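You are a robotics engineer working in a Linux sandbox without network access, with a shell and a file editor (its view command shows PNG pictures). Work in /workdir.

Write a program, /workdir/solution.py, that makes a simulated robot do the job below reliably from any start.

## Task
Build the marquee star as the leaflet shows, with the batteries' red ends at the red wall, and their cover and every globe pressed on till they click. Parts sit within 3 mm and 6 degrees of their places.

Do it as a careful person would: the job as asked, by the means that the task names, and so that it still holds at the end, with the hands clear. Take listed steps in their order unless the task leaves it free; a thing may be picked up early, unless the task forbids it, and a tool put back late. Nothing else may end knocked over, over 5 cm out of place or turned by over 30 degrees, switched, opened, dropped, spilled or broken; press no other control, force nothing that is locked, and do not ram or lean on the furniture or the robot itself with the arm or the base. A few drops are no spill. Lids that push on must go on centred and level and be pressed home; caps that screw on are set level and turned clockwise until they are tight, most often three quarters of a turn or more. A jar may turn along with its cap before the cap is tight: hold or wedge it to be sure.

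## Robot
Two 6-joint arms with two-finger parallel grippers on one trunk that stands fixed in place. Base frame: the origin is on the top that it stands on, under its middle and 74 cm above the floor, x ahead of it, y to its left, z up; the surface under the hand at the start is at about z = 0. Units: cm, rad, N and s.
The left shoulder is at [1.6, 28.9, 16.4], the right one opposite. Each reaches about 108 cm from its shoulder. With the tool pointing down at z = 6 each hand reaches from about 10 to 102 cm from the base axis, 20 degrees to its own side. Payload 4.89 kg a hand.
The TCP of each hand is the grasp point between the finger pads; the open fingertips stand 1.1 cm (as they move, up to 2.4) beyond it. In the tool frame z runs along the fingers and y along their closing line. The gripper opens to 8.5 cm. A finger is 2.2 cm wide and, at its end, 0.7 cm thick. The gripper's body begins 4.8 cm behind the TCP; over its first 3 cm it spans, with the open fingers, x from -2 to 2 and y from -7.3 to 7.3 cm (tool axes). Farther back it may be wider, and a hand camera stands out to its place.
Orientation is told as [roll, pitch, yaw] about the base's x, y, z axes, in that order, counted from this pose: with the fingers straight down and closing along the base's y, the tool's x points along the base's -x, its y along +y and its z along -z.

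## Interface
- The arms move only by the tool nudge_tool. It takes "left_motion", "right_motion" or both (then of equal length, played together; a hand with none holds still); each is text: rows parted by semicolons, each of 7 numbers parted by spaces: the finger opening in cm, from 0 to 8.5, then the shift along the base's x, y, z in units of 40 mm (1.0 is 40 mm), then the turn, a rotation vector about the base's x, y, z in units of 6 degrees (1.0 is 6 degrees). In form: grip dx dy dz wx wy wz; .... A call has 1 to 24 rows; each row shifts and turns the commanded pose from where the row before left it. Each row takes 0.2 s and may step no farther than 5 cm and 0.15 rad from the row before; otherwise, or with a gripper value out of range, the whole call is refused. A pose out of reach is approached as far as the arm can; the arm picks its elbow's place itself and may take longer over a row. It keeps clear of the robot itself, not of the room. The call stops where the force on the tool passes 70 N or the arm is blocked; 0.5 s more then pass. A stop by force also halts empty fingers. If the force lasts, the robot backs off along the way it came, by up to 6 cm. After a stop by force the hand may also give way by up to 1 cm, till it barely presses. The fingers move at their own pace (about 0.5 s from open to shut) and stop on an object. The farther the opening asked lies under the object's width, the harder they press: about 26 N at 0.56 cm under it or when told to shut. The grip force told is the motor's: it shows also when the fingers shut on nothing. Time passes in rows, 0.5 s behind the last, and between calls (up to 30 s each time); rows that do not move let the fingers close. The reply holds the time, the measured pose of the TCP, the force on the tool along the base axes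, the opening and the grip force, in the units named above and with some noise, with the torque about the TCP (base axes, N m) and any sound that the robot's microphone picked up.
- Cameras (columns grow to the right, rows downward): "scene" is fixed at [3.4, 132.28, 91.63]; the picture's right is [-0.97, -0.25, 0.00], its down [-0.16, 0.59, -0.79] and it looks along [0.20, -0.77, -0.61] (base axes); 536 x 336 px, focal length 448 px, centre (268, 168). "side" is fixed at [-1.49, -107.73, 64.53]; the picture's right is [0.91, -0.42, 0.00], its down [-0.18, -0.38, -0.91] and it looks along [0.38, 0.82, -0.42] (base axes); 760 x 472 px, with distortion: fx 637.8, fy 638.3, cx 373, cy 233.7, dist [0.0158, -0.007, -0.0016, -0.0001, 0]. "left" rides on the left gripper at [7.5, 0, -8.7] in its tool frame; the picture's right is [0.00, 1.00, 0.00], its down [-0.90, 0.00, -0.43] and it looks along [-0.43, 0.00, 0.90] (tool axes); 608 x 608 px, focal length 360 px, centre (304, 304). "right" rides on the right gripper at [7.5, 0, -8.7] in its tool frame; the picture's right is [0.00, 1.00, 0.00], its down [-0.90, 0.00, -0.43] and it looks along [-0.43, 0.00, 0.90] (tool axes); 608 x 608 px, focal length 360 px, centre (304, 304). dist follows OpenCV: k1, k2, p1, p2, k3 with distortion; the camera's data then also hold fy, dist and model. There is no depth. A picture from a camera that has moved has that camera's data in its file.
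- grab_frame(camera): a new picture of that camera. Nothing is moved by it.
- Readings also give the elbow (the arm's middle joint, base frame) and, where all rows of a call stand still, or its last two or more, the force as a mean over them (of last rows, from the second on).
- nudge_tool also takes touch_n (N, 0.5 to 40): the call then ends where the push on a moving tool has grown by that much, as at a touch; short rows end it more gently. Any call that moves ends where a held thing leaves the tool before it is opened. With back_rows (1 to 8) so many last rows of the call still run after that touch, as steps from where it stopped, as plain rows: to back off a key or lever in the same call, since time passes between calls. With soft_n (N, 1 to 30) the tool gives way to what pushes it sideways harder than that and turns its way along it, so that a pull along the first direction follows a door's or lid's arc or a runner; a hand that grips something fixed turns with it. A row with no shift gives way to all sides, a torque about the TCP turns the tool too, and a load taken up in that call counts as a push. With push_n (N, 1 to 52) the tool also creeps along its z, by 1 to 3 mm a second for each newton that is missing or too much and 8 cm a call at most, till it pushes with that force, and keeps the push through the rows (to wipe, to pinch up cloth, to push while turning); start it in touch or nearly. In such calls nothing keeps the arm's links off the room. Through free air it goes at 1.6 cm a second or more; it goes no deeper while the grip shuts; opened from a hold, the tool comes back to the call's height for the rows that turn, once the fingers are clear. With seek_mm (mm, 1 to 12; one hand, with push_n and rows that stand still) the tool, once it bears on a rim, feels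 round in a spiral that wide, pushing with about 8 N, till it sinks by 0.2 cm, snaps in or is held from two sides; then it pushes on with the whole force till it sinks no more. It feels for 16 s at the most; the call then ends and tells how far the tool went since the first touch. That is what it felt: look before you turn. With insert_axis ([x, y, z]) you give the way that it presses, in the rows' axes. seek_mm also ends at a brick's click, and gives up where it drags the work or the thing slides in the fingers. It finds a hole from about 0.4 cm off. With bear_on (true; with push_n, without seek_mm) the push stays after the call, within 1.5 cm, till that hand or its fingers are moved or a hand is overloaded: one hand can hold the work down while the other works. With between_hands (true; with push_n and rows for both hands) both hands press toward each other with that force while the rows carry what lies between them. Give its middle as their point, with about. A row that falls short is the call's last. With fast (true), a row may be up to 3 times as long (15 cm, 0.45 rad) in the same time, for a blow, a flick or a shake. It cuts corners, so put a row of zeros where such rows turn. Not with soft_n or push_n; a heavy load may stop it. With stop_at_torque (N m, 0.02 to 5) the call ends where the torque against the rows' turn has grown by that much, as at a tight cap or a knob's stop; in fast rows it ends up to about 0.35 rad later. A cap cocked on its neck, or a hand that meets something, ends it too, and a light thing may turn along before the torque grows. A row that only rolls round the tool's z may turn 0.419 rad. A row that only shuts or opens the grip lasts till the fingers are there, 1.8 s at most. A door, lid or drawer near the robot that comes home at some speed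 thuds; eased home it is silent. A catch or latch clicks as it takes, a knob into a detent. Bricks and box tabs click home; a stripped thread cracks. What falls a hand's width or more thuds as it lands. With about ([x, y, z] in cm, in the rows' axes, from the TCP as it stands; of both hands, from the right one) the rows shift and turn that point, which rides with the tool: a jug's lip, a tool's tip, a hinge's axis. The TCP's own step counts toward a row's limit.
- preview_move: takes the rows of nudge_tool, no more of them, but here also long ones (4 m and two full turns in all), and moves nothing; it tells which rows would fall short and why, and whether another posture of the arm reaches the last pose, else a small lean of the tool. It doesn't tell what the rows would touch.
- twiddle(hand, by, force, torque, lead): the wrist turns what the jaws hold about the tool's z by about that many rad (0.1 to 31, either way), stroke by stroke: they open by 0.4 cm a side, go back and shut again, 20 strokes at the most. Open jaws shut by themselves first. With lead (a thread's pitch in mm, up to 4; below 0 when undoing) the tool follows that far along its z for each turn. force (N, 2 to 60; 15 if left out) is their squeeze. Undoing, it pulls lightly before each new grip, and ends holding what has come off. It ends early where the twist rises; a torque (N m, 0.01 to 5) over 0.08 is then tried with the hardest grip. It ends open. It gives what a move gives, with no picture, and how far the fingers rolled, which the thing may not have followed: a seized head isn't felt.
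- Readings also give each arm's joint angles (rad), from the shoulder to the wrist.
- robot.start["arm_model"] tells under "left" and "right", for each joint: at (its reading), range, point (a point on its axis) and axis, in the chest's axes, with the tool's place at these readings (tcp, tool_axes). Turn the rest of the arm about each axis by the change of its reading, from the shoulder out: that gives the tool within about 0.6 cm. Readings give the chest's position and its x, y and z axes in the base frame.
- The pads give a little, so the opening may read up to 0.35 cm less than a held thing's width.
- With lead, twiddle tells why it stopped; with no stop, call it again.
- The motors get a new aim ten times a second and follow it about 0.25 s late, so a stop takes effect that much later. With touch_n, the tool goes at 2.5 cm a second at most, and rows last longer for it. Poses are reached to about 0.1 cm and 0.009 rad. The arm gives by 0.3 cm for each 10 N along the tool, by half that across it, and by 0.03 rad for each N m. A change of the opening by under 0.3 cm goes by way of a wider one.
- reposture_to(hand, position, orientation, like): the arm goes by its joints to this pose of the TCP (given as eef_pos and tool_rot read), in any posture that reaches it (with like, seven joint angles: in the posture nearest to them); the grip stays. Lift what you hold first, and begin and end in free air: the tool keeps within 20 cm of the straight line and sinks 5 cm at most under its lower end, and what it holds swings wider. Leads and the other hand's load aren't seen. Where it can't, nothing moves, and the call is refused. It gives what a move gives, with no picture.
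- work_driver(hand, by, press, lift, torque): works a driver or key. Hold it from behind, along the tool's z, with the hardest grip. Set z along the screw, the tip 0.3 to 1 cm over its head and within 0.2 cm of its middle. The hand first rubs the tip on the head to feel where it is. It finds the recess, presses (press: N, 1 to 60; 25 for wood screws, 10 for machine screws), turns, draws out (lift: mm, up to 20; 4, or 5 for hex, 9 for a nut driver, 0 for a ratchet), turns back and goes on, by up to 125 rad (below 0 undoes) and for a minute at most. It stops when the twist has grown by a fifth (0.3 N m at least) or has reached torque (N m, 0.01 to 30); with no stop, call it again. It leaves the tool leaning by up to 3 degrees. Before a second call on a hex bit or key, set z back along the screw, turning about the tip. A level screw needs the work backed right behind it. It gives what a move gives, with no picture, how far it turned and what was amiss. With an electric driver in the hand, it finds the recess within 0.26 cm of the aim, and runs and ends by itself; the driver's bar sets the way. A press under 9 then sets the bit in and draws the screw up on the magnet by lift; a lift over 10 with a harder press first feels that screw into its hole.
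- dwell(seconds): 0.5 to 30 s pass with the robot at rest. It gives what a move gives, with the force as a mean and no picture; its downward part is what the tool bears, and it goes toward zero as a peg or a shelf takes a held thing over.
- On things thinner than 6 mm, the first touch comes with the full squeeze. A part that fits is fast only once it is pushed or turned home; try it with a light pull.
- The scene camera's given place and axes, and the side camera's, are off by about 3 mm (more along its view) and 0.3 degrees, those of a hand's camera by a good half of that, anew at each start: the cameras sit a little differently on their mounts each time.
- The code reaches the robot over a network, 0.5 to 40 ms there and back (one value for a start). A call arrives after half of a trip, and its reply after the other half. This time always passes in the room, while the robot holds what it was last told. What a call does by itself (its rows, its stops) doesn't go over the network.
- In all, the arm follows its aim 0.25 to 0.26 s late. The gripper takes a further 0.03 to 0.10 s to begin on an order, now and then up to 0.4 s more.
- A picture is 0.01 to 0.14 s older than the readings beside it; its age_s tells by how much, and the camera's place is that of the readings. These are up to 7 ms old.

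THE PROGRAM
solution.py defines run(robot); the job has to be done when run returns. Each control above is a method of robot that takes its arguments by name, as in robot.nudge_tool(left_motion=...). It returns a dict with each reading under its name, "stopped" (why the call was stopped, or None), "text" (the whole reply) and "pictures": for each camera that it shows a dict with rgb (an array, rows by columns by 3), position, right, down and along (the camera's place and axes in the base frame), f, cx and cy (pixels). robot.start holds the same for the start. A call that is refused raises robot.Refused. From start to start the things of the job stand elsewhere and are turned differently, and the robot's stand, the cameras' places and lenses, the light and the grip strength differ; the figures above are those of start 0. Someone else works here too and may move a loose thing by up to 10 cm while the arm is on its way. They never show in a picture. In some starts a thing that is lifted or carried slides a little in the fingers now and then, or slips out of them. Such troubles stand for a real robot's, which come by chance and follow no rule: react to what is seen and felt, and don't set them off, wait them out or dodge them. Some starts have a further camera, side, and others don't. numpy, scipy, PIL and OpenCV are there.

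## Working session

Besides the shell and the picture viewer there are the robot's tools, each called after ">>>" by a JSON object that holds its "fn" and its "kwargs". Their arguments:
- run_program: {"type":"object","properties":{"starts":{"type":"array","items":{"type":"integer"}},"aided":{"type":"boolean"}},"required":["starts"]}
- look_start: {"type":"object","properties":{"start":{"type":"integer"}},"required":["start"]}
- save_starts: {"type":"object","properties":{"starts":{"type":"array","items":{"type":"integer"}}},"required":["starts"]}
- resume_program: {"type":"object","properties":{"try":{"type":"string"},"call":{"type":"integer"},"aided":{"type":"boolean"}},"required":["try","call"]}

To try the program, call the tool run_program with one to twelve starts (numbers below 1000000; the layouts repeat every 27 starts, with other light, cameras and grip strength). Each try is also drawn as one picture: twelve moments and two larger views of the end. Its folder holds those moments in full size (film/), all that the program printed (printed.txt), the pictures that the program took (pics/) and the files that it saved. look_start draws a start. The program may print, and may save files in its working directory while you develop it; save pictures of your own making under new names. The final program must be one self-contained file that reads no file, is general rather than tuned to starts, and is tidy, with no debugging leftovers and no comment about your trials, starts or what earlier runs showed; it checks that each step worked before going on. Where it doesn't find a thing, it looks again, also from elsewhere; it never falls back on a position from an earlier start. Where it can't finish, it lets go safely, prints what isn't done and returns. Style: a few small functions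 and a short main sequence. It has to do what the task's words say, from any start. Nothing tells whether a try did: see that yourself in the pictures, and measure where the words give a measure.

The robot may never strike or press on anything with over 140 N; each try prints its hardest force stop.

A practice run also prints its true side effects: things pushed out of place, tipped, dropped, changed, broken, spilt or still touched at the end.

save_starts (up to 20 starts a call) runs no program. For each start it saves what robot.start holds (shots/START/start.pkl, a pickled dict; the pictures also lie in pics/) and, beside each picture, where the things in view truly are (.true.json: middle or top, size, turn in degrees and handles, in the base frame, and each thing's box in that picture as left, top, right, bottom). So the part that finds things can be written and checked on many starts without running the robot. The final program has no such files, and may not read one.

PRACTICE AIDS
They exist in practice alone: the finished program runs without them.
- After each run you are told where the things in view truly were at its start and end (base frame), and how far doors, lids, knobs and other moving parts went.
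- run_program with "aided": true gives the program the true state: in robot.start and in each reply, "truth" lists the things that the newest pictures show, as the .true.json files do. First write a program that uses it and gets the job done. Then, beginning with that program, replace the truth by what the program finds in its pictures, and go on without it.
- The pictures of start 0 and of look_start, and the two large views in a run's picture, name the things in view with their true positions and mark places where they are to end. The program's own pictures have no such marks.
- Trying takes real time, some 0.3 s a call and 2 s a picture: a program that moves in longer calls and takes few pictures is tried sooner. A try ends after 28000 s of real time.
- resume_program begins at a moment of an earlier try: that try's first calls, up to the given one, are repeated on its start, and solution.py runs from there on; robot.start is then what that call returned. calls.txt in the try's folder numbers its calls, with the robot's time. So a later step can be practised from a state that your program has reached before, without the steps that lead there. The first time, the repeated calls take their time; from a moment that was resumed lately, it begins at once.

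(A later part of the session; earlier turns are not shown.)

```bash
cd /workdir; cat src/e_bench.py
```

```text
# ---------------------------------------------------------------- the table

class Bench:
    """The two arms, and what is known of the things on the table."""

    def __init__(self, robot):
        self.left, self.right = Arm(robot, 'left'), Arm(robot, 'right')
        self.leaflet = self.star = self.free = None
        self.loose, self.done, self.surveys = [], [], 0
        self.strayed, self.sightings = [], []  # the names of parts that may have fallen, and where those were seen

    def park(self, arm):
        place = arm.station(*PARKING[arm.side], z=CARRY_HEIGHT + 2 if arm.hold else SURVEY_HEIGHT)
        if gap(arm.aim, place) > 2 or abs(arm.aim[4]) > 0.05:
            arm.travel(place, self.leaflet)

    def make_way(self, arm):
        self.park(self.left if arm is self.right else self.right)

    def travel(self, arm, goal):
        self.make_way(arm)
        arm.travel(goal, self.leaflet)

    def reaches(self, arm, goal, *beyond):
        self.make_way(arm)
        return arm.reaches([*arm.route(goal, self.leaflet), *beyond])

    def look_from(self, arm, poses):
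        arm.withdraw()
        arm.grip = 0 if arm.hold else 8.5
        views = []
        for pose in poses:
            if self.reaches(arm, pose):
                self.travel(arm, pose)
                views.append(arm.look())
        if not views:
            raise Trouble(f'the {arm.side} hand has no place to look from')
        return views

    def survey(self, busy):
        """Finds everything anew, each time from somewhat other places, and after trouble also where it arose."""
        shift = np.array([4, -3, 25, 0]) * ((self.surveys + 1) % 3 - 1)
        places = {arm: [arm.station(*place + shift) for place in STATIONS[arm.side]] for arm in (self.left, self.right)}
        places[busy] += [busy.station(*busy.aim[:2], turn) for turn in (-90, 90) if self.surveys]
        self.surveys += 1
        views = [view for arm in places for view in self.look_from(arm, places[arm])]
        self.leaflet = find_leaflet(views)
        views += self.sight_star(self.right, self.rough_star(views), views)
        self.loose, self.sightings, self.free = [], [], np.zeros(GRID.shape[:2], np.uint8)
        self.note(views)

    def rough_star(self, views):
        """The body, bare or with the face on it. Once found, it can only be at or near its last place."""
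        for pose in stars(views, GREY, RIM) + stars(views, TEAL, 4):
            if not self.leaflet.covers(pose) and (self.star is None or gap(pose, self.star) < 13):
                return pose
        if self.star is None:
            raise Trouble('the body is not in sight')
        return self.star

    def look_around(self, arm, place):
        x, y = self.leaflet.pushed_off(place[:2], 11)
        return self.look_from(arm, [arm.station(x, y, turn, z=z) for turn, z in ((-100, 20), (0, 14), (110, 17))])

    def sight_star(self, arm, around, others=()):
        """Looks at the body from three sides. The first time, that also shows how the camera sits on its mount."""
        views = self.look_around(arm, around)
        both = views + [view for view in others if view.camera is arm.camera]
        mount = [] if arm.camera.calibrated else [0.17] * 3 + [0.003] * 3
        star, quality = fit_rim(both if mount else views, self.rough_star(both), (14, 8, 4, 2, 2), mount)
        yaw = red_wall_yaw(views, star) if len(self.done) < 3 else None
        if quality > 0.6 and (yaw is not None or self.star is not None):
            star[3] = self.star[3] + wrap(star[3] - self.star[3], 2 * PI / 5) if yaw is None else yaw
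            self.star, arm.camera.calibrated = at_height(star, 0), True
        elif mount:
            arm.camera.mount = np.zeros(6)
            raise Trouble('the body is not clear to see')
        return views

    def place_of(self, step):
        return np.r_[placed(step.pose[:3], self.star), self.star[3] + step.pose[3], 0]

    def is_loose(self, part, view):
        """Whether a sighting can be a loose part, and no print on the leaflet or piece of the star."""
        kind, place = KINDS[part.name], part.pose[None, :3]
        in_body = cv2.pointPolygonTest(np.float32(placed(RIM_OUTSIDE, self.star)[:, :2]), part.pose[:2], False) > 0
        plausible = in_body or part.pose[2] > kind.rest + 1.2 if part.raised else not in_body
        fitted = any(view.apart(place, self.place_of(step)[:3]) < 0.9 for step in self.done if KINDS[step.name] is kind)
        printed = self.leaflet.covers(np.linspace(place[0], view.eye, 30))
        return plausible and -0.7 < part.pose[2] < 8 and not fitted and not printed

    def find_height(self, part, view):
        """Moves a raised part along its line of sight to where other pictures' lines of sight cross it."""
        line = view.on_level(part.pose[None, :3], np.arange(1, 7, 0.1)[:, None])
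        votes = sum(np.exp(-(other.apart(line, place) / 0.4) ** 2) for other, place in self.sightings)
        part.pose[:3] = line[np.argmax(votes - 0.02 * abs(line[:, 2] - part.pose[2]))]

    def note(self, views):
        """Enters the bare mat and the loose parts that these pictures show, and gives those parts back."""
        finders = [*{(FINDERS[step.name], False) for step in STEPS if step not in self.done},
                   *[(FINDERS[name], True) for name in self.strayed]]
        found = [(part, view) for finder, raised in finders for view in views for part in finder(view, raised)]
        self.sightings += [(view, part.pose[:3].copy()) for part, view in found if part.raised]
        for part, view in found:
            if part.raised:
                self.find_height(part, view)
        found.sort(key=lambda entry: entry[0].quality / np.linalg.norm(entry[0].pose[:3] - entry[1].eye))
        found = [part for part, view in found if self.is_loose(part, view)]
        for part in found:
            self.loose = [old for old in self.loose if gap(old.pose, part.pose) > 1.2 + (old.name == part.name) * 0.4]
            self.loose.append(part)
        for view in views:
            self.free |= ndimage.binary_opening(view.from_above(0) == MAT, iterations=2)
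        for solid in self.solids():
            hull = cv2.convexHull(np.int32((solid[:, :2] - GRID[0, 0])[:, ::-1] / CELL))
            cv2.polylines(cv2.fillConvexPoly(self.free, hull, 1), [hull], True, 1, int(3 / CELL))
        return found

    def solids(self, without=None):
        """The body and the parts, each as spheres."""
        things = [(BODY, self.star), *[(KINDS[step.name].solid, self.place_of(step)) for step in self.done],
                  *[(KINDS[part.name].solid, part.pose) for part in self.loose if part is not without]]
        return [np.c_[placed(solid[:, :3], pose), solid[:, 3]] for solid, pose in things]

    def obstacles(self, around, without=None):
        """All that stands near a place, as spheres. Whatever else covers the mat is taken to be as high as the rack."""
        cells = GRID[::2, ::2][self.free[::2, ::2] == 0]
        cells = cells[(gap(cells, around) < 9) & (around[2] < 1.7)]
        tall = np.vstack([self.leaflet.solid(), *self.solids(without)])
        return np.vstack([tall[gap(tall, around) < 30], np.c_[cells, np.tile([1.1, 0], (len(cells), 1))]])

    def free_spots(self, arm, radius):
        """Places on the hand's side of the table where a part can be put down and gripped again, the best first."""
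        spots = GRID[::4, ::4].reshape(-1, 2)
        room = ndimage.distance_transform_edt(self.free)[::4, ::4].ravel() * CELL + 1.5
        room = np.minimum(room, KDTree(np.vstack([self.leaflet.solid(), *self.solids()])[:, :2]).query(spots)[0])
        merit = np.minimum(room - radius, 7) - 0.08 * gap(spots, arm.aim)
        handy = (abs(gap(spots, arm.base) - 46) < 16) & (spots[:, 0] > 15) & (room > radius + 1)
        for _ in range(5):
            if handy.any():
                spot = spots[np.argmax(np.where(handy, merit, -np.inf))]
                handy &= gap(spots, spot) > 10
                yield spot


# ---------------------------------------------------------------- planning

def clearance(pose, opening, obstacles):
    """How near the hand comes to the spheres on its way along the fingers to this pose."""
    half = opening / 2
    blocks = np.array([  # from x, to x, half the width in y, front end in z
        [-1.1, 1.1, half + 0.8, FINGERTIP], [-1.4, 1.4, half + 1.6, FINGERTIP - 1.5], [-2, 2, half + 3.3, -1.4],
        [-2, 2, 7.3, -4], [-6, 3.75, 4, -7.3], [3, 9.5, 2, -7], [-5, 5, 5, -14]])[..., None]
    x, y, z = ((obstacles[:, :3] - pose[:3]) @ tool_axes(pose)).T
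    outside = np.maximum([np.maximum(blocks[:, 0] - x, x - blocks[:, 1]), abs(y) - blocks[:, 2], z - blocks[:, 3]], 0)
    return (np.linalg.norm(outside, axis=0) - obstacles[:, 3]).min(initial=9)


@dataclass
class Option:
    """A pose that the hand could take, with the opening that it needs there."""
    cost: float
    pose: np.ndarray
    opening: float
    obstacles: np.ndarray
    hold: Hold = None
    part: Part = None


def choose(bench, arm, options, purpose):
    """The option within reach that is best by its own cost, its clearance and the wrist's twist."""
    ranked = []
    for option in options:
        pose = arm.wound(option.pose)
        room = clearance(pose, option.opening, option.obstacles) if arm.at_ease(pose) else -1
        if room >= 0:
            cost = option.cost + 14 * max(0, 0.6 - room) ** 2 + 0.1 * abs(arm.twist(pose))
            ranked.append(replace(option, cost=cost, pose=pose))
    for option in sorted(ranked, key=lambda option: option.cost)[:250]:
        if bench.reaches(arm, backed(option.pose, 8), option.pose):
            return option
    raise Trouble(f'there is no way to {purpose}')


def seat_poses(bench, hold, step):
    place, turns = bench.place_of(step), KINDS[step.name].turns
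    return [hold.hand_pose(place[:3], place[3] + 2 * PI * k / turns) for k in range(turns)]


def reaching(point, yaw, pitch, width, room):
    """The hand's pose that has the point well between the pads, and their lower corners just clear of what is under it."""
    aside = 0.9 * np.sin(pitch)
    depth = min(0.9, (room - 0.2 - (1.1 - abs(aside)) * abs(np.sin(pitch))) / np.cos(pitch))
    fingertip = FINGERTIP - 0.025 * (width - 1.4) ** 2
    return np.r_[placed([-aside, 0, fingertip - depth], np.r_[point, yaw, pitch]), yaw, pitch]


def grasps(bench, arm, part, step):
    """The ways to grip a part. Unless the hand is upright and in line with it, it has to be put down and gripped again."""
    kind, lying = KINDS[part.name], part.pose[4] > 0
    obstacles = bench.obstacles(part.pose, part) - [0, 0, 0, 0.2 * part.raised]
    count = max(kind.turns, 4)
    pitches = deg([0, 15, -15, 27, -27, 36, -36, 45, -45])
    for index, pitch, along in itertools.product(range(count), pitches, {0, kind.slack, -kind.slack}):
        turn = 2 * PI * index / count
        crosswise = bool((count == 4 or lying) and abs(np.sin(turn)) > 0.6)
        if crosswise and along:
            continue
        point = placed([along, 0, -0.35 if lying and crosswise else kind.grip], part.pose)
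        pose = reaching(point, part.pose[3] - turn, pitch, kind.widths[crosswise], kind.room)
        offset = (part.pose[:3] - pose[:3]) @ tool_axes(pose)
        hold = Hold(part.name, kind.widths[crosswise], offset, turn, pitch, kind.rest, not (lying or crosswise or pitch or along))
        hold.ready &= not (part.raised and kind.clicks) and any(arm.at_ease(seat) for seat in seat_poses(bench, hold, step))
        cost = 2.5 * (not hold.ready) + 0.8 * crosswise + 0.4 * abs(along) + abs(pitch) + 0.02 * gap(pose, arm.aim) + 3 * (1 - part.quality)
        cost -= 10 * part.raised  # it may lie in the way of the others
        if lying:
            righted = pitch - LYING * np.cos(turn)
            if index % (count // 2) == 0 and abs(righted) < deg(47):
                hold.lean, cost = righted, cost + 1.5 * abs(righted) - 1
            else:
                hold.rest, cost = BALL, cost + 3
        yield Option(cost, pose, hold.width + 1.2, obstacles, hold, part)
        yield Option(cost + 0.7, pose, hold.width + 0.6, obstacles, hold, part)
```

```bash
cd /workdir; cat src/f_steps.py; cat dev/dbg.py; cat dev/fault.py
```

```text
# ---------------------------------------------------------------- working

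def pick(bench, arm, step):
    """Goes to a part for this step, makes sure of its place from close by, and lifts it."""
    def near(views):
        return [part for part in bench.note(views) if part.name == step.name and gap(part.pose, best.part.pose) < 6]

    seen = []
    for _ in range(6):
        options = [option for part in bench.loose if part.name == step.name for option in grasps(bench, arm, part, step)]
        best = choose(bench, arm, options, f'grip a {step.name}')
        arm.grip = best.opening
        bench.travel(arm, backed(best.pose, 7 + KINDS[step.name].radius))
        bench.loose.remove(best.part)
        if best.part in seen:
            return grip(arm, best.pose, best.hold)
        seen = near([arm.look()]) or near(bench.look_around(arm, best.part.pose))
    raise Trouble(f'no {step.name} is clear to see')


def take_hold(arm, hold):
    opening = arm.grip
    arm.set_grip(0)
    if not KINDS[hold.name].widths[0] - 0.5 < arm.opening < hold.width + 0.35:
        arm.set_grip(opening)
        raise Trouble(f'the fingers missed the {hold.name}')
    arm.hold = hold


def grip(arm, pose, hold):
    if not (arm.move(backed(pose, 1.2), step=1, rest=2, touch_n=6) and arm.move(pose, step=0.3, touch_n=5)):
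        arm.move(at_height(arm.aim, arm.pos[2] + 0.2))
        if arm.pos[2] > pose[2] + 1.6:
            raise Trouble(f'something is in the way to the {hold.name}')
    take_hold(arm, hold)
    arm.withdraw()


def release(arm, pose):
    """Lets go of the held part where it touches down, at about this pose."""
    if arm.move(at_height(pose, pose[2] + 1.2), step=1, touch_n=6):
        arm.move(at_height(pose, pose[2] - 0.8), step=0.1, touch_n=2)
    arm.let_go()
    arm.withdraw()


def put_down(bench, arm):
    """Stands the held part on a free spot."""
    hold, options = arm.hold, []
    for rank, spot in enumerate(bench.free_spots(arm, KINDS[hold.name].radius)):
        origin = np.r_[spot, hold.rest]
        obstacles = bench.obstacles(origin)
        options += [Option(0.5 * rank, hold.hand_pose(origin, yaw), hold.width + 1, obstacles, hold,
                           Part(hold.name, np.r_[origin, yaw, LYING * (hold.rest == BALL)]))
                    for yaw in deg(np.arange(0, 360, 24))]
    best = choose(bench, arm, options, f'put the {hold.name} down')
    bench.travel(arm, backed(best.pose, 8))
    release(arm, best.pose)
    bench.loose.append(best.part)


def fetch(bench, arm, step):
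    """Ends with a part for this step in a grip in which it can be fitted."""
    for _ in range(4):
        pick(bench, arm, step)
        if arm.hold.ready:
            return
        put_down(bench, arm)
    raise Trouble(f'the {step.name} can only be gripped askew')


def fit_held(view, name, guess):
    if name == 'battery':
        return fit_battery(view, guess, [0.3, 0.3, 0.05, 0.01, 0.01])
    if name == 'cover':
        return fit([view], hull_outline(COVER), guess, [0.3, 0.3, 0.1, 0.02, 0.02], (8, 4, 2))
    if name == 'face':
        return fit([view], face_outline, guess, [0.5, 0.5, 0.2, 0.05, 0.03], (16, 8, 4, 2), TEALNESS)
    pose, quality = fit([view], globe_outline, np.r_[guess, 0], [0.2, 0.2, 0.15, 0, 0.04, 0.04], (8, 4, 2))
    return np.r_[placed([0, 0, -NECK_END], pose) + [0, 0, NECK_END], pose[3:5]], quality


def measure_hold(view, arm):
    """Corrects arm.hold by what the picture shows between the fingers."""
    hold, yaw = arm.hold, bearing(arm.axes[:, 1]) - PI / 2
    pose, quality = None, 0
    for down, along in itertools.product((0, 0.35, 0.7), (0, -0.35, 0.35, -0.7, 0.7)):
        guess = np.r_[arm.pos + arm.axes @ (hold.offset + [along, 0, down]), yaw + hold.turn, 0]
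        pose, quality = max((pose, quality), fit_held(view, hold.name, guess), key=lambda result: result[1])
        if quality > 0.9:
            break
    if quality < 0.6:
        raise Trouble(f'the {hold.name} sits badly in the fingers')
    hold.offset, hold.turn = (pose[:3] - arm.pos) @ arm.axes, pose[3] - yaw
    if hold.name == 'face':
        view.hide(view.pixel(placed(FACE, pose)))


def lower(arm, seat, kind):
    """Lowers the held part in small steps till it is firmly home or stuck; tells whether it has entered its place."""
    for _ in range(36):
        inside = arm.pos[2] < seat[2] + kind.entry
        limit = TOUCH if not inside else HARD if kind.clicks and not arm.clicked else FIRM
        if arm.push > limit or arm.pos[2] < seat[2] - 0.6:
            break
        if not inside:
            arm.trim()
        arm.send([at_height(arm.aim if inside else seat, arm.aim[2] - 0.12)] * 3)
    return inside


def press(arm, seat, kind):
    """Brings the held part down on its seat, and tells whether it is home."""
    arm.clicked = False
    for attempt in range(3):
        if not arm.move(at_height(seat, seat[2] + kind.entry + 1.1), step=1, rest=2, touch_n=6):
            raise Trouble(f'something is in the way of the {arm.hold.name}')
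        inside = lower(arm, seat, kind)
        if not inside and attempt == 2:
            arm.send([arm.aim] * 5, push_n=FIRM, seek_mm=2)
            inside = lower(arm, seat, kind)
        if inside:
            return arm.clicked if kind.clicks else arm.push > TOUCH
    return False


def insert(bench, arm, step):
    """Lines the held part up with its place, both seen in one picture, and fits it."""
    def seat():
        options = [Option(0, pose, arm.opening + 1, bench.leaflet.solid()) for pose in seat_poses(bench, hold, step)]
        return choose(bench, arm, options, f'bring the {step.name} to its place').pose

    hold, kind = arm.hold, KINDS[step.name]
    for _ in range(4):
        bench.travel(arm, at_height(seat(), CARRY_HEIGHT))
        view = arm.look()
        measure_hold(view, arm)
        star, quality = fit_rim([view], bench.star)
        if quality < 0.5:
            bench.sight_star(bench.right, bench.star)
            continue
        bench.star = at_height(star, 0)
        if press(arm, seat(), kind):
            arm.let_go()
            if arm.clicked or not kind.clicks:
                bench.done.append(step)
                return arm.withdraw()
            take_hold(arm, hold)
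    raise Trouble(f'the {step.name} does not go home')


def carry_out(bench, step):
    """Does one step of the leaflet. After a failed attempt it frees the hand and looks at everything again."""
    arm = bench.left if step.name == 'face' else bench.right
    bench.strayed = []
    for attempt in range(6):
        try:
            if arm.hold:
                put_down(bench, arm)
            if attempt or not bench.surveys:
                bench.survey(arm)
            if not arm.camera.calibrated:
                bench.sight_star(arm, bench.star)
            fetch(bench, arm, step)
            return insert(bench, arm, step)
        except Trouble as trouble:
            print(f'Fitting a {step.name}: {trouble}.')
            bench.strayed = [step.name]


def stand_clear(bench):
    for arm in (bench.right, bench.left):
        with contextlib.suppress(Trouble):
            if arm.hold:
                put_down(bench, arm)
        with contextlib.suppress(Trouble):
            if arm.hold:
                release(arm, at_height(arm.aim, 2.5))
            bench.park(arm)


def run(robot):
    bench = Bench(robot)
    for step in STEPS:
        carry_out(bench, step)
        if step not in bench.done:
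            break
    stand_clear(bench)
    missing = [step.name for step in STEPS if step not in bench.done]
    print('Not fitted: ' + ', '.join(missing) + '.' if missing else 'The star is built.')


# ---- development trace
import time as _t, traceback as _tb, pickle as _pk
np.set_printoptions(suppress=True, precision=2, linewidth=200)
_F = open('trace.txt', 'w'); _S = dict(n=0, pic=0, t=0, truth=[], t0=_t.time())
def _log(*a): print('%4d %4.0f' % (_S['n'], _S['t']), *a, file=_F, flush=True)
class _Robot:
    def __init__(s, r): s.r = r; s.start = r.start; s.Refused = r.Refused
    def __getattr__(s, k):
        def call(**kw):
            _S['n'] += 1; out = getattr(s.r, k)(**kw); _S['t'] = out.get('t', _S['t'])
            if k == 'grab_frame':
                _S['pic'] += 1; _S['lastpic'] = out['pictures'][kw['camera']]; _S['truth'] = out.get('truth', [])
            if k == 'preview_move' and 'every row' not in out['text']: _S.setdefault('why', []).append(out['text'].split('(row')[-1][:45])
            if k == 'nudge_tool':
                side = 'left' if 'left_motion' in kw else 'right'
                heard = [l for l in out['text'].split('\n') if 'heard' in l or 'seek' in l or 'spiral' in l]
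                o = {a: b for a, b in kw.items() if 'motion' not in a}
                if _S.get('low') is not None and not o and not out['stopped']: _S['low'].append('%+.2f,%+.2f,%+.1f z%.2f/%.0f%s' % (*(np.array(out[side + '_eef_pos']) - _S['seat'][:3])[:2], np.degrees(wrap(out[side + '_tool_rot'][2] - _S['seat'][3])), out[side + '_eef_pos'][2] - _S['seat'][2], out[side + '_contact_force'][2], ' '.join(heard)[6:]))
                elif o or out['stopped'] or heard or 'out of reach' in out['text']:
                    _log('   nudge', side[0], o, np.array(out[side + '_eef_pos']), 'F', np.array(out[side + '_contact_force']).round(1), 'op', out[side + '_opening'], str(out['stopped'] or '')[:70] + (' SHORT ' + out['text'].split('out of reach')[1][:90] if 'out of reach' in out['text'] else ''), ' '.join(heard)[:160])
            return out
        return call
def _wrap(name, after=None, before=None):
    f = globals()[name]
    def g(*a, **k):
        if before: before(*a, **k)
        r = f(*a, **k)
        if after: after(r, *a, **k)
        return r
    globals()[name] = g
def _d(p): return np.r_[p[:3], np.degrees(p[3:])]
_wrap('carry_out', before=lambda b, s: _log('STEP', STEPS.index(s), s.name, 'real %.0f' % (_t.time() - _S['t0'])))
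_wrap('choose', lambda r, b, a, o, p: _log('  choose', p, 'cost %.2f' % r.cost, _d(r.pose), 'clear %.2f' % clearance(r.pose, r.opening, r.obstacles), *((_d(r.part.pose), 'q%.2f' % r.part.quality, 'ready' if r.hold.ready else 'RELAY lean %.0f' % np.degrees(r.hold.lean)) if r.part else ())) if 'bring' not in p else None)
_wrap('fit_rim', lambda r, v, g, *a: _log('  rim', len(v), _d(r[0]), 'moved', _d(r[0] - g)[[0, 1, 3]], 'q%.2f' % r[1], *([v[0].camera.mount * [1, 1, 1, 57, 57, 57]] if len(a) > 1 else [])))
_H = []
_wrap('fit_held', lambda r, *a: _H.append(r))
def _mh(v, a): _H.clear(); _S['old'] = (a.hold.offset.copy(), a.hold.turn); a.hold.name in ('battery', 'cover', 'face') and _pk.dump((a.pos, a.axes, a.opening, a.hold.name, a.hold.offset, a.hold.turn, a.camera.mount, a.camera.mat, _S['lastpic']), open('held_%03d.pkl' % _S['n'], 'wb'))
_wrap('measure_hold', lambda r, v, a: _log('  held', a.hold.offset, 'change', a.hold.offset - _S['old'][0], 'turn %.2f' % np.degrees(a.hold.turn - _S['old'][1]), 'q%.2f/%d' % (max(h[1] for h in _H), len(_H)), 'pitch %.1f' % np.degrees(max(_H, key=lambda h: h[1])[0][4])), _mh)
_wrap('press', lambda r, a, s, k: _log('  pressed', r, 'off', a.pos - s[:3], 'yaw %.2f' % np.degrees(wrap(bearing(a.axes[:, 1]) - PI / 2 - s[3]))), lambda a, s, k: _log('  seat', _d(s)))
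def _lb(a, s, k): _S['low'] = []; _S['seat'] = s
def _la(r, a, s, k): _log('  lower', r, ' | '.join(_S['low'])); _S['low'] = None
_wrap('lower', _la, _lb)
_sg = Arm.set_grip
def _setgrip(s, o): _sg(s, o); o or _log('   shut', s.opening, s.pos)
Arm.set_grip = _setgrip
_sv = Bench.survey
def _survey(s, b):
    _sv(s, b); _log('  leaflet', _d(s.leaflet.pose), 'star', _d(s.star), 'real %.0f' % (_t.time() - _S['t0']))
    _log('  loose', '; '.join('%s %s %.2f' % (p.name[:5], _d(p.pose).round(1), p.quality) for p in sorted(s.loose, key=lambda p: p.name)))
    cv2.imwrite('free_%d.png' % s.surveys, np.uint8(s.free[::-1, ::-1]) * 255)
Bench.survey = _survey
_ti = Trouble.__init__
def _tr(s, *a): _log('TROUBLE', *a, *(_S.get('why', [])[-2:] if 'no way' in a[0] else ())); _ti(s, *a)
Trouble.__init__ = _tr
_run = run
def run(robot):
    try: _run(_Robot(robot))
    except Exception: _log(_tb.format_exc()); raise
    _log('END pics', _S['pic'], 'real %.0f' % (_t.time() - _S['t0']))

# ---- fault injection
import random as _r
del STEPS[10:], STEPS[6:9]
_FT = dict(mode=None, when=0)
def _plan(b, s):
    if not _FT.get('rng'): _FT['rng'] = _r.Random(float(sum(b.left.robot.start['pictures']['scene']['position'])))
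    _FT['mode'] = _FT['rng'].choice(['way', 'way', 'over', 'over', 'low']); _FT['when'] = _FT['rng'].uniform(0.45, 1); _FT['step'] = s
    if s.name in ('battery', 'cover') and _FT['rng'].random() < 0.45: _FT['mode'] = None
    _log('FAULT planned', _FT['mode'])
_wrap('carry_out', before=_plan)
def _drop(a):
    _FT['mode'] = None; _log('FAULT drop', a.pos)
    h, a.hold = a.hold, None; a.set_grip(a.opening + 0.8); a.hold = h; a.set_grip(0)
_wrap('press', before=lambda a, s, k: _drop(a) if _FT['mode'] in ('over', 'way') else None)
_wrap('lower', before=lambda a, s, k: _drop(a) if _FT['mode'] == 'low' else None)
_rows = Arm.rows
def _frows(s, poses):
    out = _rows(s, poses)
    if _FT.get('now'):
        _FT['now'] = False; k = list(out)[0]; rows = [r.split() for r in out[k].split(';')]; i = int(_FT['when'] * (len(rows) - 4))
        for r in rows[i:i + 2]: r[0] = '%.2f' % (s.opening + 0.8)
        out[k] = '; '.join(' '.join(r) for r in rows); _log('FAULT drop on the way', poses[i][:3])
    return out
Arm.rows = _frows
_send = Arm.send
def _fsend(s, poses, **o):
    if _FT['mode'] == 'way' and s.hold and s.hold.ready and len(poses) > 8 and min(p[2] for p in poses) > 11: _FT['mode'] = None; _FT['now'] = True
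    return _send(s, poses, **o)
Arm.send = _fsend

_note = Bench.note
def _fnote(s, views):
    r = _note(s, views)
    if s.strayed:
        key = s.strayed[0].split()[0]
        _log('  seen', '; '.join('%s %.2f%s' % (_d(p.pose).round(1), p.quality, 'R' * p.raised) for p in (r if len(views) == 1 else s.loose) if p.name == s.strayed[0] and (p.pose[2] > 3.5 or 'globe' not in p.name or p.pose[4]))[-300:])
        _log('  truth', '; '.join('%s %s' % (t.get('centre'), {k: t[k] for k in ('yaw', 'tilt') if k in t}) for t in _S['truth'] if key in t['name'] and ('cover' in key or 'cover' not in t['name']) and ('globe' not in t['name'] or t.get('tilt') or t['centre'][2] > 3))[:500])
    return r
Bench.note = _fnote
```

```bash
cd /workdir; cat src/c_vision.py src/d_find.py
```

```text
# ---------------------------------------------------------------- seeing

CELL = 0.25
GRID = np.mgrid[-10:82:CELL, -66:86:CELL].transpose(1, 2, 0)
BRIGHT, TEALNESS = np.array([0.33, 0.34, 0.33]), np.array([-1.0, 1.0, 0.0])
CONTRAST = np.array([[0.3, 1.2, 0], [0.3, -1.2, -1.2], [0.3, 0, 1.2]])
# Colours, as the logarithms of purple over green and of red over blue, counted from the mat's
MAT, PINK, GREY, WOOD, RED, GREEN, TEAL, HIDDEN = range(8)
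TINTS = [(MAT, 0, 0), (PINK, 0.14, 0.23), (PINK, -0.02, 0.17), (GREY, -0.22, 0.09), (GREY, -0.22, 0.02),
         (WOOD, -0.28, 0.37), (RED, 0.25, 0.5), (RED, 0.02, 0.45), (GREEN, -0.58, 0.04), (TEAL, -0.48, -0.2)]


class Camera:
    """What is learnt about a hand camera: how it sits on its mount, and how it shows the mat."""

    def __init__(self):
        self.mount, self.calibrated = np.zeros(6), False
        self.mat, self.brightness = np.array([0.2, -0.06]), 250


class View:
    """One picture of a hand camera, with a colour label for each pixel."""

    def __init__(self, picture, camera, opening):
        self.camera, self.rgb = camera, picture['rgb'].astype(np.float32)
        self.f, self.middle = picture['f'], np.array([picture['cx'], picture['cy']]) - 0.5
        self.given = np.array(picture['position']), np.array([picture[k] for k in ('right', 'down', 'along')])
        self.set_mount(camera.mount)
        red, green, blue = np.log(cv2.GaussianBlur(self.rgb, (0, 0), 0.8) + 3).transpose(2, 0, 1)
        tint = np.dstack([(red + blue) / 2 - green, (red - blue) / 2])
        purple = (abs(tint - camera.mat) < [0.11, 0.13]).all(2)
        if purple.mean() > 0.1:
            camera.mat, camera.brightness = np.median(tint[purple], axis=0), np.median(self.rgb[purple].sum(1))
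        misses = [((tint - np.float32(camera.mat + shift)) ** 2).sum(2) for _, *shift in TINTS]
        self.painted = np.uint8([label for label, *_ in TINTS])[np.argmin(misses, 0)]
        self.glare = (self.rgb[..., 0] > 230) & np.isin(self.painted, (MAT, GREY))
        self.painted[self.glare] = GREY
        self.colour = self.painted.copy()
        inner = 12.7 * opening - 6
        finger = np.array([[inner, 323], [inner + 70, 328], [inner + 110, 395], [310, 415], [310, 610],
                           [0, 610], [0, 515], [inner, 515]])
        for side in (-1, 1):
            self.hide(finger * [side, 1] + [self.middle[0], 0])

    def hide(self, polygon):
        cv2.fillPoly(self.colour, [np.int32(polygon)], HIDDEN)

    def only(self, *colours):
        """The same view, bright in these colours and black elsewhere."""
        view = copy.copy(self)
        view.rgb = np.float32(100 * ndimage.binary_dilation(np.isin(self.painted, colours)))[..., None].repeat(3, 2)
        return view

    def dim(self):
        """The same view, in which light grey counts as the mat."""
        view = copy.copy(self)
        light = (self.colour == GREY) & (self.rgb.sum(2) > 1.3 * self.camera.brightness)
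        view.colour = np.uint8(np.where(light, MAT, self.colour))
        return view

    def set_mount(self, mount):
        position, axes = self.given
        self.eye, self.axes = position + mount[:3] @ axes, cv2.Rodrigues(mount[3:])[0] @ axes

    def pixel(self, points):
        seen = (points - self.eye) @ self.axes.T
        return self.middle + self.f * seen[..., :2] / np.maximum(seen[..., 2:], 0.1)

    def on_level(self, point, z):
        """Where the line of sight through a point meets the level z."""
        return self.eye + (point - self.eye) * (z - self.eye[2]) / (point[..., 2:] - self.eye[2])

    def ray(self, pixels):
        return np.c_[(pixels - self.middle) / self.f, np.ones(len(pixels))] @ self.axes

    def colour_at(self, points):
        pixels = np.float32(self.pixel(np.atleast_3d(points.T).T).clip(-9, 9999))
        found = cv2.remap(self.colour, pixels, None, cv2.INTER_NEAREST, borderValue=HIDDEN)
        return found.reshape(points.shape[:-1])

    def share(self, points, *colours):
        return np.isin(self.colour_at(points), colours).mean()

    def apart(self, points, centre):
        """How far the line of sight through each of the points passes from centre."""
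        sight = (points - self.eye) / np.linalg.norm(points - self.eye, axis=1)[:, None]
        return np.linalg.norm(np.cross(centre - self.eye, sight), axis=1)

    def from_above(self, z):
        return self.colour_at(np.dstack([GRID, np.full(GRID.shape[:2], z)]))

    def edges(self, points, tangents, reach, shade):
        """The best edge within reach pixels across each outline point: its place, normal and strength.

        With a shade (weights of red, green and blue), only edges count where it falls to the right."""
        at = self.pixel(points)
        along = self.pixel(points + 1e-3 * tangents) - at
        along /= np.linalg.norm(along, axis=1)[:, None] + 1e-12
        across = np.c_[-along[:, 1], along[:, 0]]
        steps = np.arange(-reach - 2, reach + 2.1, 0.25)
        line = at[:, None] + steps[:, None] * across[:, None]
        profile = sum(cv2.remap(self.rgb, np.float32(line + k * along[:, None]), None, cv2.INTER_LINEAR)
                      for k in (-1, 0, 1)) / 3
        slope = ndimage.gaussian_filter1d(profile, 3, axis=1, order=1) * 4
        slope = np.linalg.norm(slope @ CONTRAST, axis=2) if shade is None else -slope @ shade
        best = (slope * np.exp(-0.3 * (steps / reach) ** 2))[:, 7:-7].argmax(1) + 7
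        before, peak, after = (slope[np.arange(len(at)), best + k] for k in (-1, 0, 1))
        shift = steps[best] + 0.25 * np.clip((before - after) / (2 * (before - 2 * peak + after) - 1e-9), -1, 1)
        return at + shift[:, None] * across, across, np.where(abs(steps[best]) <= reach, peak, 0)


def rim_outline(view, pose):
    """Both edges of the body's rim, without the faint one above a wall that faces the camera."""
    outer, outer_way = along_edges(RIM_OUTSIDE, 0.4)
    inner, inner_way = along_edges(RIM_INSIDE, 0.4)
    eye = (view.eye - pose[:3]) @ turned(*pose[3:])
    sharp = np.cross(outer_way, eye - outer)[:, 2] > 0
    return np.vstack([outer[sharp], inner]), np.vstack([outer_way[sharp], -inner_way])


def face_outline(view, pose):
    return along_edges(FACE, 0.3)


def ball_outline(view, pose):
    sight = (view.eye - pose[:3]) @ turned(*pose[3:])
    sine = BALL / np.linalg.norm(sight)
    return along_edges(circle(BALL * np.sqrt(1 - sine ** 2), BALL * sine, 96) @ facing(sight).T, 0.08)


def hull_outline(corners, spacing=0.1):
    """The outline of a convex thing with these corners."""
    def outline(view, pose):
        hull = cv2.convexHull(np.float32(view.pixel(placed(corners, pose))), clockwise=True, returnPoints=False)
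        return along_edges(corners[hull[:, 0]], spacing)
    return outline


def battery_outline(view, pose):
    """The outline, and the upper part of the red band's edge."""
    hull, hull_way = hull_outline(BATTERY)(view, pose)
    band, band_way = along_edges(BAND, 0.06)
    upper = band[:, 2] > 0.4
    return np.vstack([hull, band[upper]]), np.vstack([hull_way, band_way[upper]])


def globe_outline(view, pose):
    """The outlines of the ball and of the neck, as far as each leaves the other free."""
    ball, ball_way = ball_outline(view, pose)
    neck, neck_way = hull_outline(NECK, 0.06)(view, pose)
    free = np.r_[view.apart(placed(ball, pose), placed([0, 0, -1.5], pose)) > 0.78,
                 view.apart(placed(neck, pose), pose[:3]) > BALL + 0.06]
    return np.vstack([ball, neck])[free], np.vstack([ball_way, neck_way])[free]


def fit(views, outline, guess, spread, reaches=(5, 3, 2), shade=None, mount=()):
    """Fits an outline to the pictures' edges; gives the pose and the share of the outline in sight that agrees.

    spread tells how far each number may be off, 0 for a fixed one; with spreads for the camera's mount, it is fitted too."""
    size, spread = len(guess), np.r_[spread, mount]
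    start = np.r_[guess, views[0].camera.mount]
    free, values = np.flatnonzero(spread), start.copy()

    def misses(numbers):
        values[free] = numbers
        result = []
        for view, own, found, across in sightings:
            if len(mount):
                view.set_mount(values[size:])
            result.append(((view.pixel(placed(own, values[:size])) - found) * across).sum(1))
        miss = np.concatenate(result) / 0.5
        return np.r_[np.sign(miss) * np.sqrt(np.log1p(miss ** 2)), (numbers - start[free]) / spread[free]]

    for reach in reaches:
        sightings, count = [], 0
        for view in views:
            own, tangents = outline(view, values[:size])
            points = placed(own, values[:size])
            found, across, strength = view.edges(points, tangents @ turned(*values[3:size]).T, reach, shade)
            shown = view.colour_at(points) != HIDDEN
            keep = shown & (strength > 2.5)
            sightings.append((view, own[keep], found[keep], across[keep]))
            count += shown.sum()
        best = least_squares(misses, values[free], method='lm', x_scale=spread[free], ftol=1e-4)
        agreeing = (abs(misses(best.x)[:-len(free)]) < 1.2).sum()
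    views[0].camera.mount = values[size:]
    return values[:size], agreeing / max(count, 30)


def share_from_above(views, colours, z):
    """For each cell of the table, the share of the views of it that show one of the colours."""
    maps = np.array([view.from_above(z) for view in views])
    seen = (maps != HIDDEN).sum(0)
    return np.float32(np.where(seen, np.isin(maps, colours).sum(0) / np.maximum(seen, 1), 0.4))


def matches(image, corners, yaws, margin, least):
    """Places [x, y, yaw], best first, where the polygon is filled in the map and its margin is empty."""
    size = int((np.linalg.norm(corners, axis=1).max() + margin) / CELL) + 2
    scores = []
    for yaw in yaws:
        inside = np.zeros((2 * size + 1,) * 2, np.uint8)
        cv2.fillPoly(inside, [np.int32(np.round((corners @ turned(yaw).T)[:, 1::-1] / CELL + size))], 1)
        around = (ndimage.distance_transform_edt(1 - inside) * CELL <= margin) & (inside == 0)
        scores.append(cv2.filter2D(image, -1, np.float32(inside / inside.sum() - around / around.sum())))
    best, which = np.max(scores, 0), np.argmax(scores, 0)
    peaks = np.argwhere((best == ndimage.maximum_filter(best, 9)) & (best > least))
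    return [np.r_[GRID[i, j], yaws[which[i, j]]] for i, j in sorted(peaks, key=lambda p: -best[tuple(p)])]


# ---------------------------------------------------------------- finding

@dataclass
class Leaflet:
    """The leaflet's easel: the middle of its front edge on the table, and the direction in which it leans."""
    pose: np.ndarray

    def own(self, points):
        return ((points[..., :2] - self.pose[:2]) @ turned(self.pose[3])[:2, :2]).T

    def covers(self, points):
        """Whether one of the points lies in or behind the easel."""
        x, y = self.own(points)
        return np.any((x > np.maximum(0, points[..., 2] / np.tan(SLOPE) - 3)) & (abs(y) < LEAFLET_SIZE[1] / 2 + 0.5))

    def pushed_off(self, point, margin):
        """The nearest point before or beside the easel that keeps this margin."""
        x, y = self.own(point)
        half = LEAFLET_SIZE[1] / 2 + margin
        if x > -margin and abs(y) < half:
            x, y = (-margin, y) if x + margin < half - abs(y) else (x, np.sign(y) * half)
        return placed([x, y, 0], self.pose)[:2]

    def solid(self):
        depth, width, height = LEAFLET_SIZE
        back, side, up = np.mgrid[0:depth:1.0, -width / 2:width / 2 + 0.1:1.0, 0:height:1.0]
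        inside = up <= back * np.tan(SLOPE)
        shell = np.stack([back, side, up], -1)[inside & ~ndimage.binary_erosion(inside)]
        return spheres(placed(shell, self.pose), 0.5)


def find_leaflet(views):
    """The leaflet has a straight front edge on the mat, and teal stars on the slope behind it."""
    covered = np.float32(share_from_above(views, [MAT], 0) < 0.45)
    front = box_corners(8, LEAFLET_SIZE[1]) + [4, 0, 0]
    up, side = np.mgrid[1:10:0.5, -20:20:0.5].reshape(2, -1)
    for x, y, yaw in matches(covered, front, deg(np.arange(-40, 41, 2)), 2.5, 0.3):
        pose = np.array([x, y, 0, yaw, 0])
        colours = np.array([view.colour_at(placed(np.c_[up / 2, side, up], pose)) for view in views])
        seen = (colours != HIDDEN).sum()
        if np.isin(colours, [GREY, TEAL]).sum() > 0.8 * seen and (colours == TEAL).sum() > 0.015 * seen:
            return Leaflet(np.r_[placed([-0.5, 0, 0], pose), yaw, 0])
    raise Trouble('the leaflet is not in sight')


def stars(views, colour, z):
    """Rough poses of large stars of this colour, the best first."""
    found = matches(share_from_above(views, [colour], z), FACE, deg(np.arange(0, 72, 3)), 3, 0.45)
    return [np.array([x, y, z, yaw, 0]) for x, y, yaw in found]


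def fit_rim(views, guess, reaches=(10, 5, 2), mount=()):
    return fit(views, rim_outline, at_height(guess, RIM), [0.5, 0.5, 0, 0.03, 0], reaches, BRIGHT, mount)


def red_wall_yaw(views, star):
    """Of the body's five turns, the one that has the red wall on its right; None if that is not in sight."""
    wall = np.array([[x, -2.8, z] for x in np.linspace(-2.2, 2.2, 12) for z in (1.8, 2.1, 2.39)])
    yaws = star[3] + np.arange(5) * 2 * PI / 5
    red = [sum(view.share(placed(wall, [*star[:2], 0, yaw, 0]), RED) for view in views) for yaw in yaws]
    return yaws[np.argmax(red)] if max(red) > 0.3 else None


def globe_pose(view, centre, colours, floor):
    """Tells by its neck and its height whether a globe stands or lies, and which way."""
    spots = np.vstack([circle(r, z, 10) for r in (0.25, 0.55) for z in (-1.3, -1.6, -1.9)])
    flanks = np.array([[0, side, z] for side in (-1.05, 1.05) for z in (-1.3, -1.6, -1.9)] + [[0, 0, -2.8]])

    def evidence(pose):
        neck = placed(spots, pose)
        shown = (2 * np.isin(view.colour_at(neck), colours) - 1)[view.apart(neck, centre) > BALL + 0.06].sum()
        return shown - (30 * view.share(placed(flanks, pose), *colours) + 5 if pose[4] else 0)

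    yaws = deg(np.arange(0, 360, 4))
    scores = np.array([evidence(np.r_[centre, yaw, LYING]) for yaw in yaws])
    if scores.max() <= evidence(np.r_[centre, 0, 0]) + 50 * np.clip(centre[2] - floor - 1.65, -0.4, 0.4):
        return np.r_[centre, 0, 0]
    pose = np.r_[centre, bearing(np.exp((scores - scores.max()) / 5) @ heading(yaws)), LYING]
    return fit([view], globe_outline, pose, [0, 0, 0, 0.2, 0], (4, 2))[0]


def find_globes(view, raised):
    floor = 4 * raised
    pink = ndimage.binary_fill_holes(ndimage.binary_opening((view.colour == PINK) | view.glare, iterations=2))
    for mask in (pink, view.colour == GREY):
        depth = cv2.distanceTransform(np.uint8(mask), cv2.DIST_L2, 5)
        peaks, count = ndimage.label((depth == ndimage.maximum_filter(depth, 9)) & (depth > 5))
        for row, column in ndimage.center_of_mass(depth, peaks, range(1, count + 1)):
            ray = view.ray(np.array([[column, row]]))[0]
            distance = view.f * BALL / (depth[round(row), round(column)] + 0.5)
            level = (floor + 2.2 - view.eye[2]) / min(ray[2], -1e-3)
            if not 0.7 < distance / level < 1.3 or level > 60:
                continue
            guess = np.r_[view.eye + ray * np.clip(distance, 0.7 * level, 1.05 * level), 0, 0]
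            pose, quality = fit([view], ball_outline, guess, [3, 3, 3, 0, 0], (4, 2, 1.5))
            inside = pose[:3] + np.vstack([circle(r, 0, 16) for r in (0.5, 0.8, 1.1)]) @ view.axes
            around = pose[:3] + circle(1.7) @ view.axes
            name, colours = ('pink globe', [PINK, RED]) if view.share(inside, PINK) > 0.2 else ('white globe', [GREY])
            whole = view.share(inside, GREY, *colours) > 0.85 and view.share(around, HIDDEN) < 0.2
            if whole and quality > 0.65 and (pose[2] > 4.4) == raised:
                yield Part(name, globe_pose(view, pose[:3], colours, floor), quality, raised)


def fit_battery(view, guess, spread):
    """Fits a battery, roughly by its colours and then by its edges. It counts only with its band at the right end."""
    rough, _ = fit([view.only(GREEN, RED)], hull_outline(BATTERY), guess, spread * np.r_[1, 1, 0, 1, 0], (14, 7, 3), BRIGHT)
    pose, quality = fit([view], battery_outline, rough, spread, (4, 2))
    body, band = (placed(np.mgrid[a:b:0.1, -0.5:0.51:0.1, 0.5:0.6].reshape(3, -1).T, pose) for a, b in ((-2, 1), (1.6, 2.2)))
    return pose, quality * (min(view.share(body, GREEN), view.share(band, RED)) > 0.35)


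def find_batteries(view, raised):
    labels, count = ndimage.label(ndimage.binary_closing(view.colour == GREEN))
    for label in np.flatnonzero(np.bincount(labels.flat)[1:] > 100) + 1:
        points = view.on_level(view.eye + view.ray(np.argwhere(labels == label)[:, ::-1]), 2.2 if raised else 0.725)
        middle, way = points.mean(0), np.linalg.eigh(np.cov(points.T))[1][:, 2]
        ends = [view.share(middle + np.linspace(1.6, 3.0, 8)[:, None] * sign * way, RED) for sign in (1, -1)]
        way = way * np.sign(ends[0] - ends[1])
        if max(ends) > 0.2 and 0.7 < np.std(points @ way) < 1.8:
            guess = np.r_[middle + 0.5 * way, bearing(way), 0]
            pose, quality = fit_battery(view, guess, [1, 1, raised, 0.2, 0.15 * raised])
            if quality > 0.5:
                yield Part('battery', np.r_[pose[:4], 0], quality, raised)


def find_covers(view, raised):
    z = 2.4 if raised else 0.3
    for x, y, yaw in matches(share_from_above([view.dim()], [GREY], z), COVER[4:], deg(np.arange(0, 180, 10)), 0.8, 0.5)[:3]:
        fits = []
        for turn, tilt in itertools.product((0, PI / 2), {0, 0.15 * raised}):
            guess, spread = [x, y, z, yaw + turn, 0, 0], [1, 1, 0.5, 0.2, tilt, tilt]
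            pose, quality = fit([view], hull_outline(COVER), guess, spread, (8, 4, 2))
            fits.append((quality - tilt, pose))
        quality, pose = max(fits, key=lambda result: result[0])
        plate = placed(along_edges(0.8 * COVER[4:], 0.3)[0], pose)
        whole = view.share(plate, HIDDEN) < 0.25 and view.share(plate, GREEN, RED) < 0.1
        if whole and quality > (0.6 if raised else 0.87):
            yield Part('cover', np.r_[pose[:4], 0], quality, raised)


def find_faces(view, raised):
    for guess in stars([view], TEAL, 4.4 if raised else 0.4)[:1]:
        spread = [1, 1, 0.5, 0.1, 0.1 * raised, 0.1 * raised]
        pose, quality = fit([view], face_outline, np.r_[guess, 0], spread, (10, 5, 2), TEALNESS)
        if quality > 0.7:
            yield Part('face', np.r_[pose[:4], 0], quality, raised)


# Each gives the parts that one picture shows: those on the table, or those that lie raised on something else
FINDERS = {'battery': find_batteries, 'cover': find_covers, 'face': find_faces,
           'white globe': find_globes, 'pink globe': find_globes}
```

```bash
cd /workdir; sed -n '/STEP 2 cover/,/ 253 /p' runs/027_start99/trace.txt | cut -c1-400; ls runs/027_start99 runs/027_start99/pics | head -80; cat dev/mont.py; sed -n 138,156p runs/027_start99/calls.txt | cut -c1-220
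```

```text
 135  226 STEP 2 cover real 408
 140  226   choose grip a cover cost 3.67 [ 11.92 -18.3    3.08  85.73  15.  ] clear 4.69 [ 11.89 -18.67   0.38  85.73   0.  ] q0.99 RELAY lean 15
 147  231   choose grip a cover cost 2.88 [ 11.92 -18.26   3.11  85.74  15.  ] clear 4.69 [ 11.89 -18.64   0.41  85.74   0.  ] q1.00 RELAY lean 15
 149  239    nudge r {'touch_n': 6} [ 11.83 -17.84   4.17] F [-0.8 -0.1 -0.3] op 2.4  
 150  240    nudge r {'touch_n': 5} [ 11.86 -18.26   3.03] F [-0.7  0.6 -0.3] op 2.4  
 151  241    shut 0.0 [ 11.86 -18.26   3.03]
 152  242 TROUBLE the fingers missed the cover
 205  338   rim 3 [35.68 14.47  4.72 69.57  0.  ] moved [ 0.18 -0.53  0.57] q0.97 [-0.01  0.24 -0.21  0.06 -0.03 -0.01]
 205  338   leaflet [ 77. -13.   0.   0.   0.] star [ 35.68  14.47   0.   357.57   0.  ] real 584
 205  338   loose cover [74.8 29.7  3.5 88.   0. ] 0.61; cover [ 2.8  4.3  5.4 90.   0. ] 0.66; cover [ 57.4 -54.2   2.8   0.2   0. ] 0.73; cover [19.5 -3.9  6.6 80.5  0. ] 0.89; cover [ 12.9 -26.1   0.4  88.7   0. ] 1.00; face [31.7 48.9  0.4 11.   0. ] 1.00; pink  [67.6 23.9  2.1  0.   0. ] 0.77; pink  [ 35.3 -32.3   1.8   0.    0. ] 1.00; pink  [32.7 -7.   2.3  0.   0. ] 1.00; pink  [ 32.8 -21.
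 206  338   choose grip a cover cost -6.62 [19.49 -3.92  9.1  80.52  0.  ] clear 8.19 [19.49 -3.92  6.6  80.52  0.  ] q0.89 RELAY lean 0
 219  392   choose grip a cover cost -6.09 [ 2.79  4.29  7.9  89.96  0.  ] clear 9.00 [ 2.79  4.29  5.4  89.96  0.  ] q0.66 RELAY lean 0
 234  428   choose grip a cover cost -6.20 [13.61 -4.92  5.2  80.53  0.  ] clear 7.52 [13.61 -4.92  2.7  80.53  0.  ] q0.67 RELAY lean 0
 247  462   choose grip a cover cost -6.38 [16.93 -5.13  4.2  -9.48  0.  ] clear 4.69 [ 16.93  -5.13   1.7  170.52   0.  ] q0.69 RELAY lean 0
 250  483    nudge r {'touch_n': 6} [17.01 -5.13  5.36] F [ 0.7  0.3 -0.6] op 2.41  
 251  485    nudge r {'touch_n': 5} [16.96 -4.95  4.16] F [-0.7 -0.4  0.4] op 2.41  
 252  486    shut 0.01 [16.97 -4.95  4.16]
 253  486 TROUBLE the fingers missed the cover
runs/027_start99:
calls.txt
film
film.png
free_1.png
free_2.png
free_3.png
free_4.png
free_5.png
free_6.png
held_055.pkl
held_108.pkl
pics
printed.txt
solution.py
trace.txt

runs/027_start99/pics:
000_left.json
000_left.png
000_right.json
000_right.png
000_scene.json
000_scene.png
000_side.json
000_side.png
005_left.json
005_left.png
008_left.json
008_left.png
012_left.json
012_left.png
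015_left.json
015_left.png
021_right.json
021_right.png
025_right.json
025_right.png
028_right.json
028_right.png
032_right.json
032_right.png
035_right.json
035_right.png
039_right.json
039_right.png
043_right.json
043_right.png
047_right.json
047_right.png
050_right.json
050_right.png
056_right.json
056_right.png
067_right.json
067_right.png
100_right.json
100_right.png
118_right.json
118_right.png
128_right.json
128_right.png
165_right.json
165_right.png
184_left.json
184_left.png
188_left.json
188_left.png
191_left.json
191_left.png
194_left.json
194_left.png
200_right.json
200_right.png
203_right.json
203_right.png
206_right.json
206_right.png
210_right.json
210_right.png
import sys,cv2,numpy as np,pickle
def load(f):
    if f.endswith('.pkl'):
        r=pickle.load(open(f,'rb')); return list(r['pictures'].values())[0]['rgb'][:,:,::-1].copy()
    return cv2.imread(f)
if __name__=='__main__':
    cols=int(sys.argv[1]); sc=float(sys.argv[2]); fs=sys.argv[3:]
    ims=[cv2.resize(load(f),None,fx=sc,fy=sc,interpolation=cv2.INTER_CUBIC if sc>1 else cv2.INTER_AREA) for f in fs]
    for im,f in zip(ims,fs): cv2.putText(im,f.split('/')[-1],(3,14),0,0.5,(0,255,255),1)
    h=max(i.shape[0] for i in ims); w=max(i.shape[1] for i in ims)
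    rows=-(-len(ims)//cols)
    M=np.zeros((rows*h,cols*w,3),np.uint8)
    for k,i in enumerate(ims): M[k//cols*h:k//cols*h+i.shape[0],k%cols*w:k%cols*w+i.shape[1]]=i
    cv2.imwrite('/workdir/v/a.png',M)
138 226.2 s preview_move
139 226.3 s preview_move
140 226.3 s preview_move
141 231.0 s nudge_tool
142 231.0 s grab_frame
143 233.1 s preview_move
144 233.2 s preview_move
145 233.2 s preview_move
146 233.2 s preview_move
147 233.2 s preview_move
148 234.4 s nudge_tool
149 239.2 s nudge_tool
150 240.5 s nudge_tool
151 241.4 s nudge_tool
152 242.4 s nudge_tool
153 244.3 s nudge_tool
154 249.7 s nudge_tool
155 252.0 s nudge_tool
156 252.0 s preview_move
```

```bash
cd /workdir; ls runs/027_start99/pics/*.png | xargs -n1 basename | tr '\n' ' '; python dev/mont.py 3 0.7 runs/027_start99/pics/{165,206,210}_right.png runs/027_start99/pics/000_side.png runs/027_start99/pics/000_scene.png $(ls runs/027_start99/pics/2[5-9]*_right.png | head -1)
```

```text
000_left.png 000_right.png 000_scene.png 000_side.png 005_left.png 008_left.png 012_left.png 015_left.png 021_right.png 025_right.png 028_right.png 032_right.png 035_right.png 039_right.png 043_right.png 047_right.png 050_right.png 056_right.png 067_right.png 100_right.png 118_right.png 128_right.png 165_right.png 184_left.png 188_left.png 191_left.png 194_left.png 200_right.png 203_right.png 206_right.png 210_right.png 213_right.png 216_right.png 219_right.png 224_right.png 228_right.png 232_right.png 235_right.png 239_right.png 243_right.png 246_right.png 250_right.png 253_right.png 258_right.png 262_right.png 266_right.png 270_right.png 274_right.png 277_right.png 280_right.png 296_left.png 299_left.png 302_left.png 305_left.png 310_right.png 314_right.png 317_right.png 320_right.png 323_right.png 326_right.png 329_right.png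 334_right.png 338_right.png 341_right.png 344_right.png 349_right.png 353_right.png 356_right.png 359_right.png 375_left.png 379_left.png 382_left.png 385_left.png 390_right.png 393_right.png 396_right.png 399_right.png 402_right.png 406_right.png 409_right.png 413_right.png 417_right.png 420_right.png 423_right.png 427_right.png 431_right.png 434_right.png 437_right.png 440_right.png 445_right.png 448_right.png 451_right.png 466_left.png 469_left.png 472_left.png 475_left.png 480_right.png 483_right.png 486_right.png 489_right.png 492_right.png 495_right.png 499_right.png 503_right.png 507_right.png 510_right.png 513_right.png 517_right.png 521_right.png 524_right.png 527_right.png 541_left.png 544_left.png 547_left.png 550_left.png 555_right.png 558_right.png 561_right.png 564_right.png 567_right.png 570_right.png 574_right.png 578_right.png 582_right.png 585_right.png 588_right.png 593_right.png 597_right.png 600_right.png 603_right.png 
```

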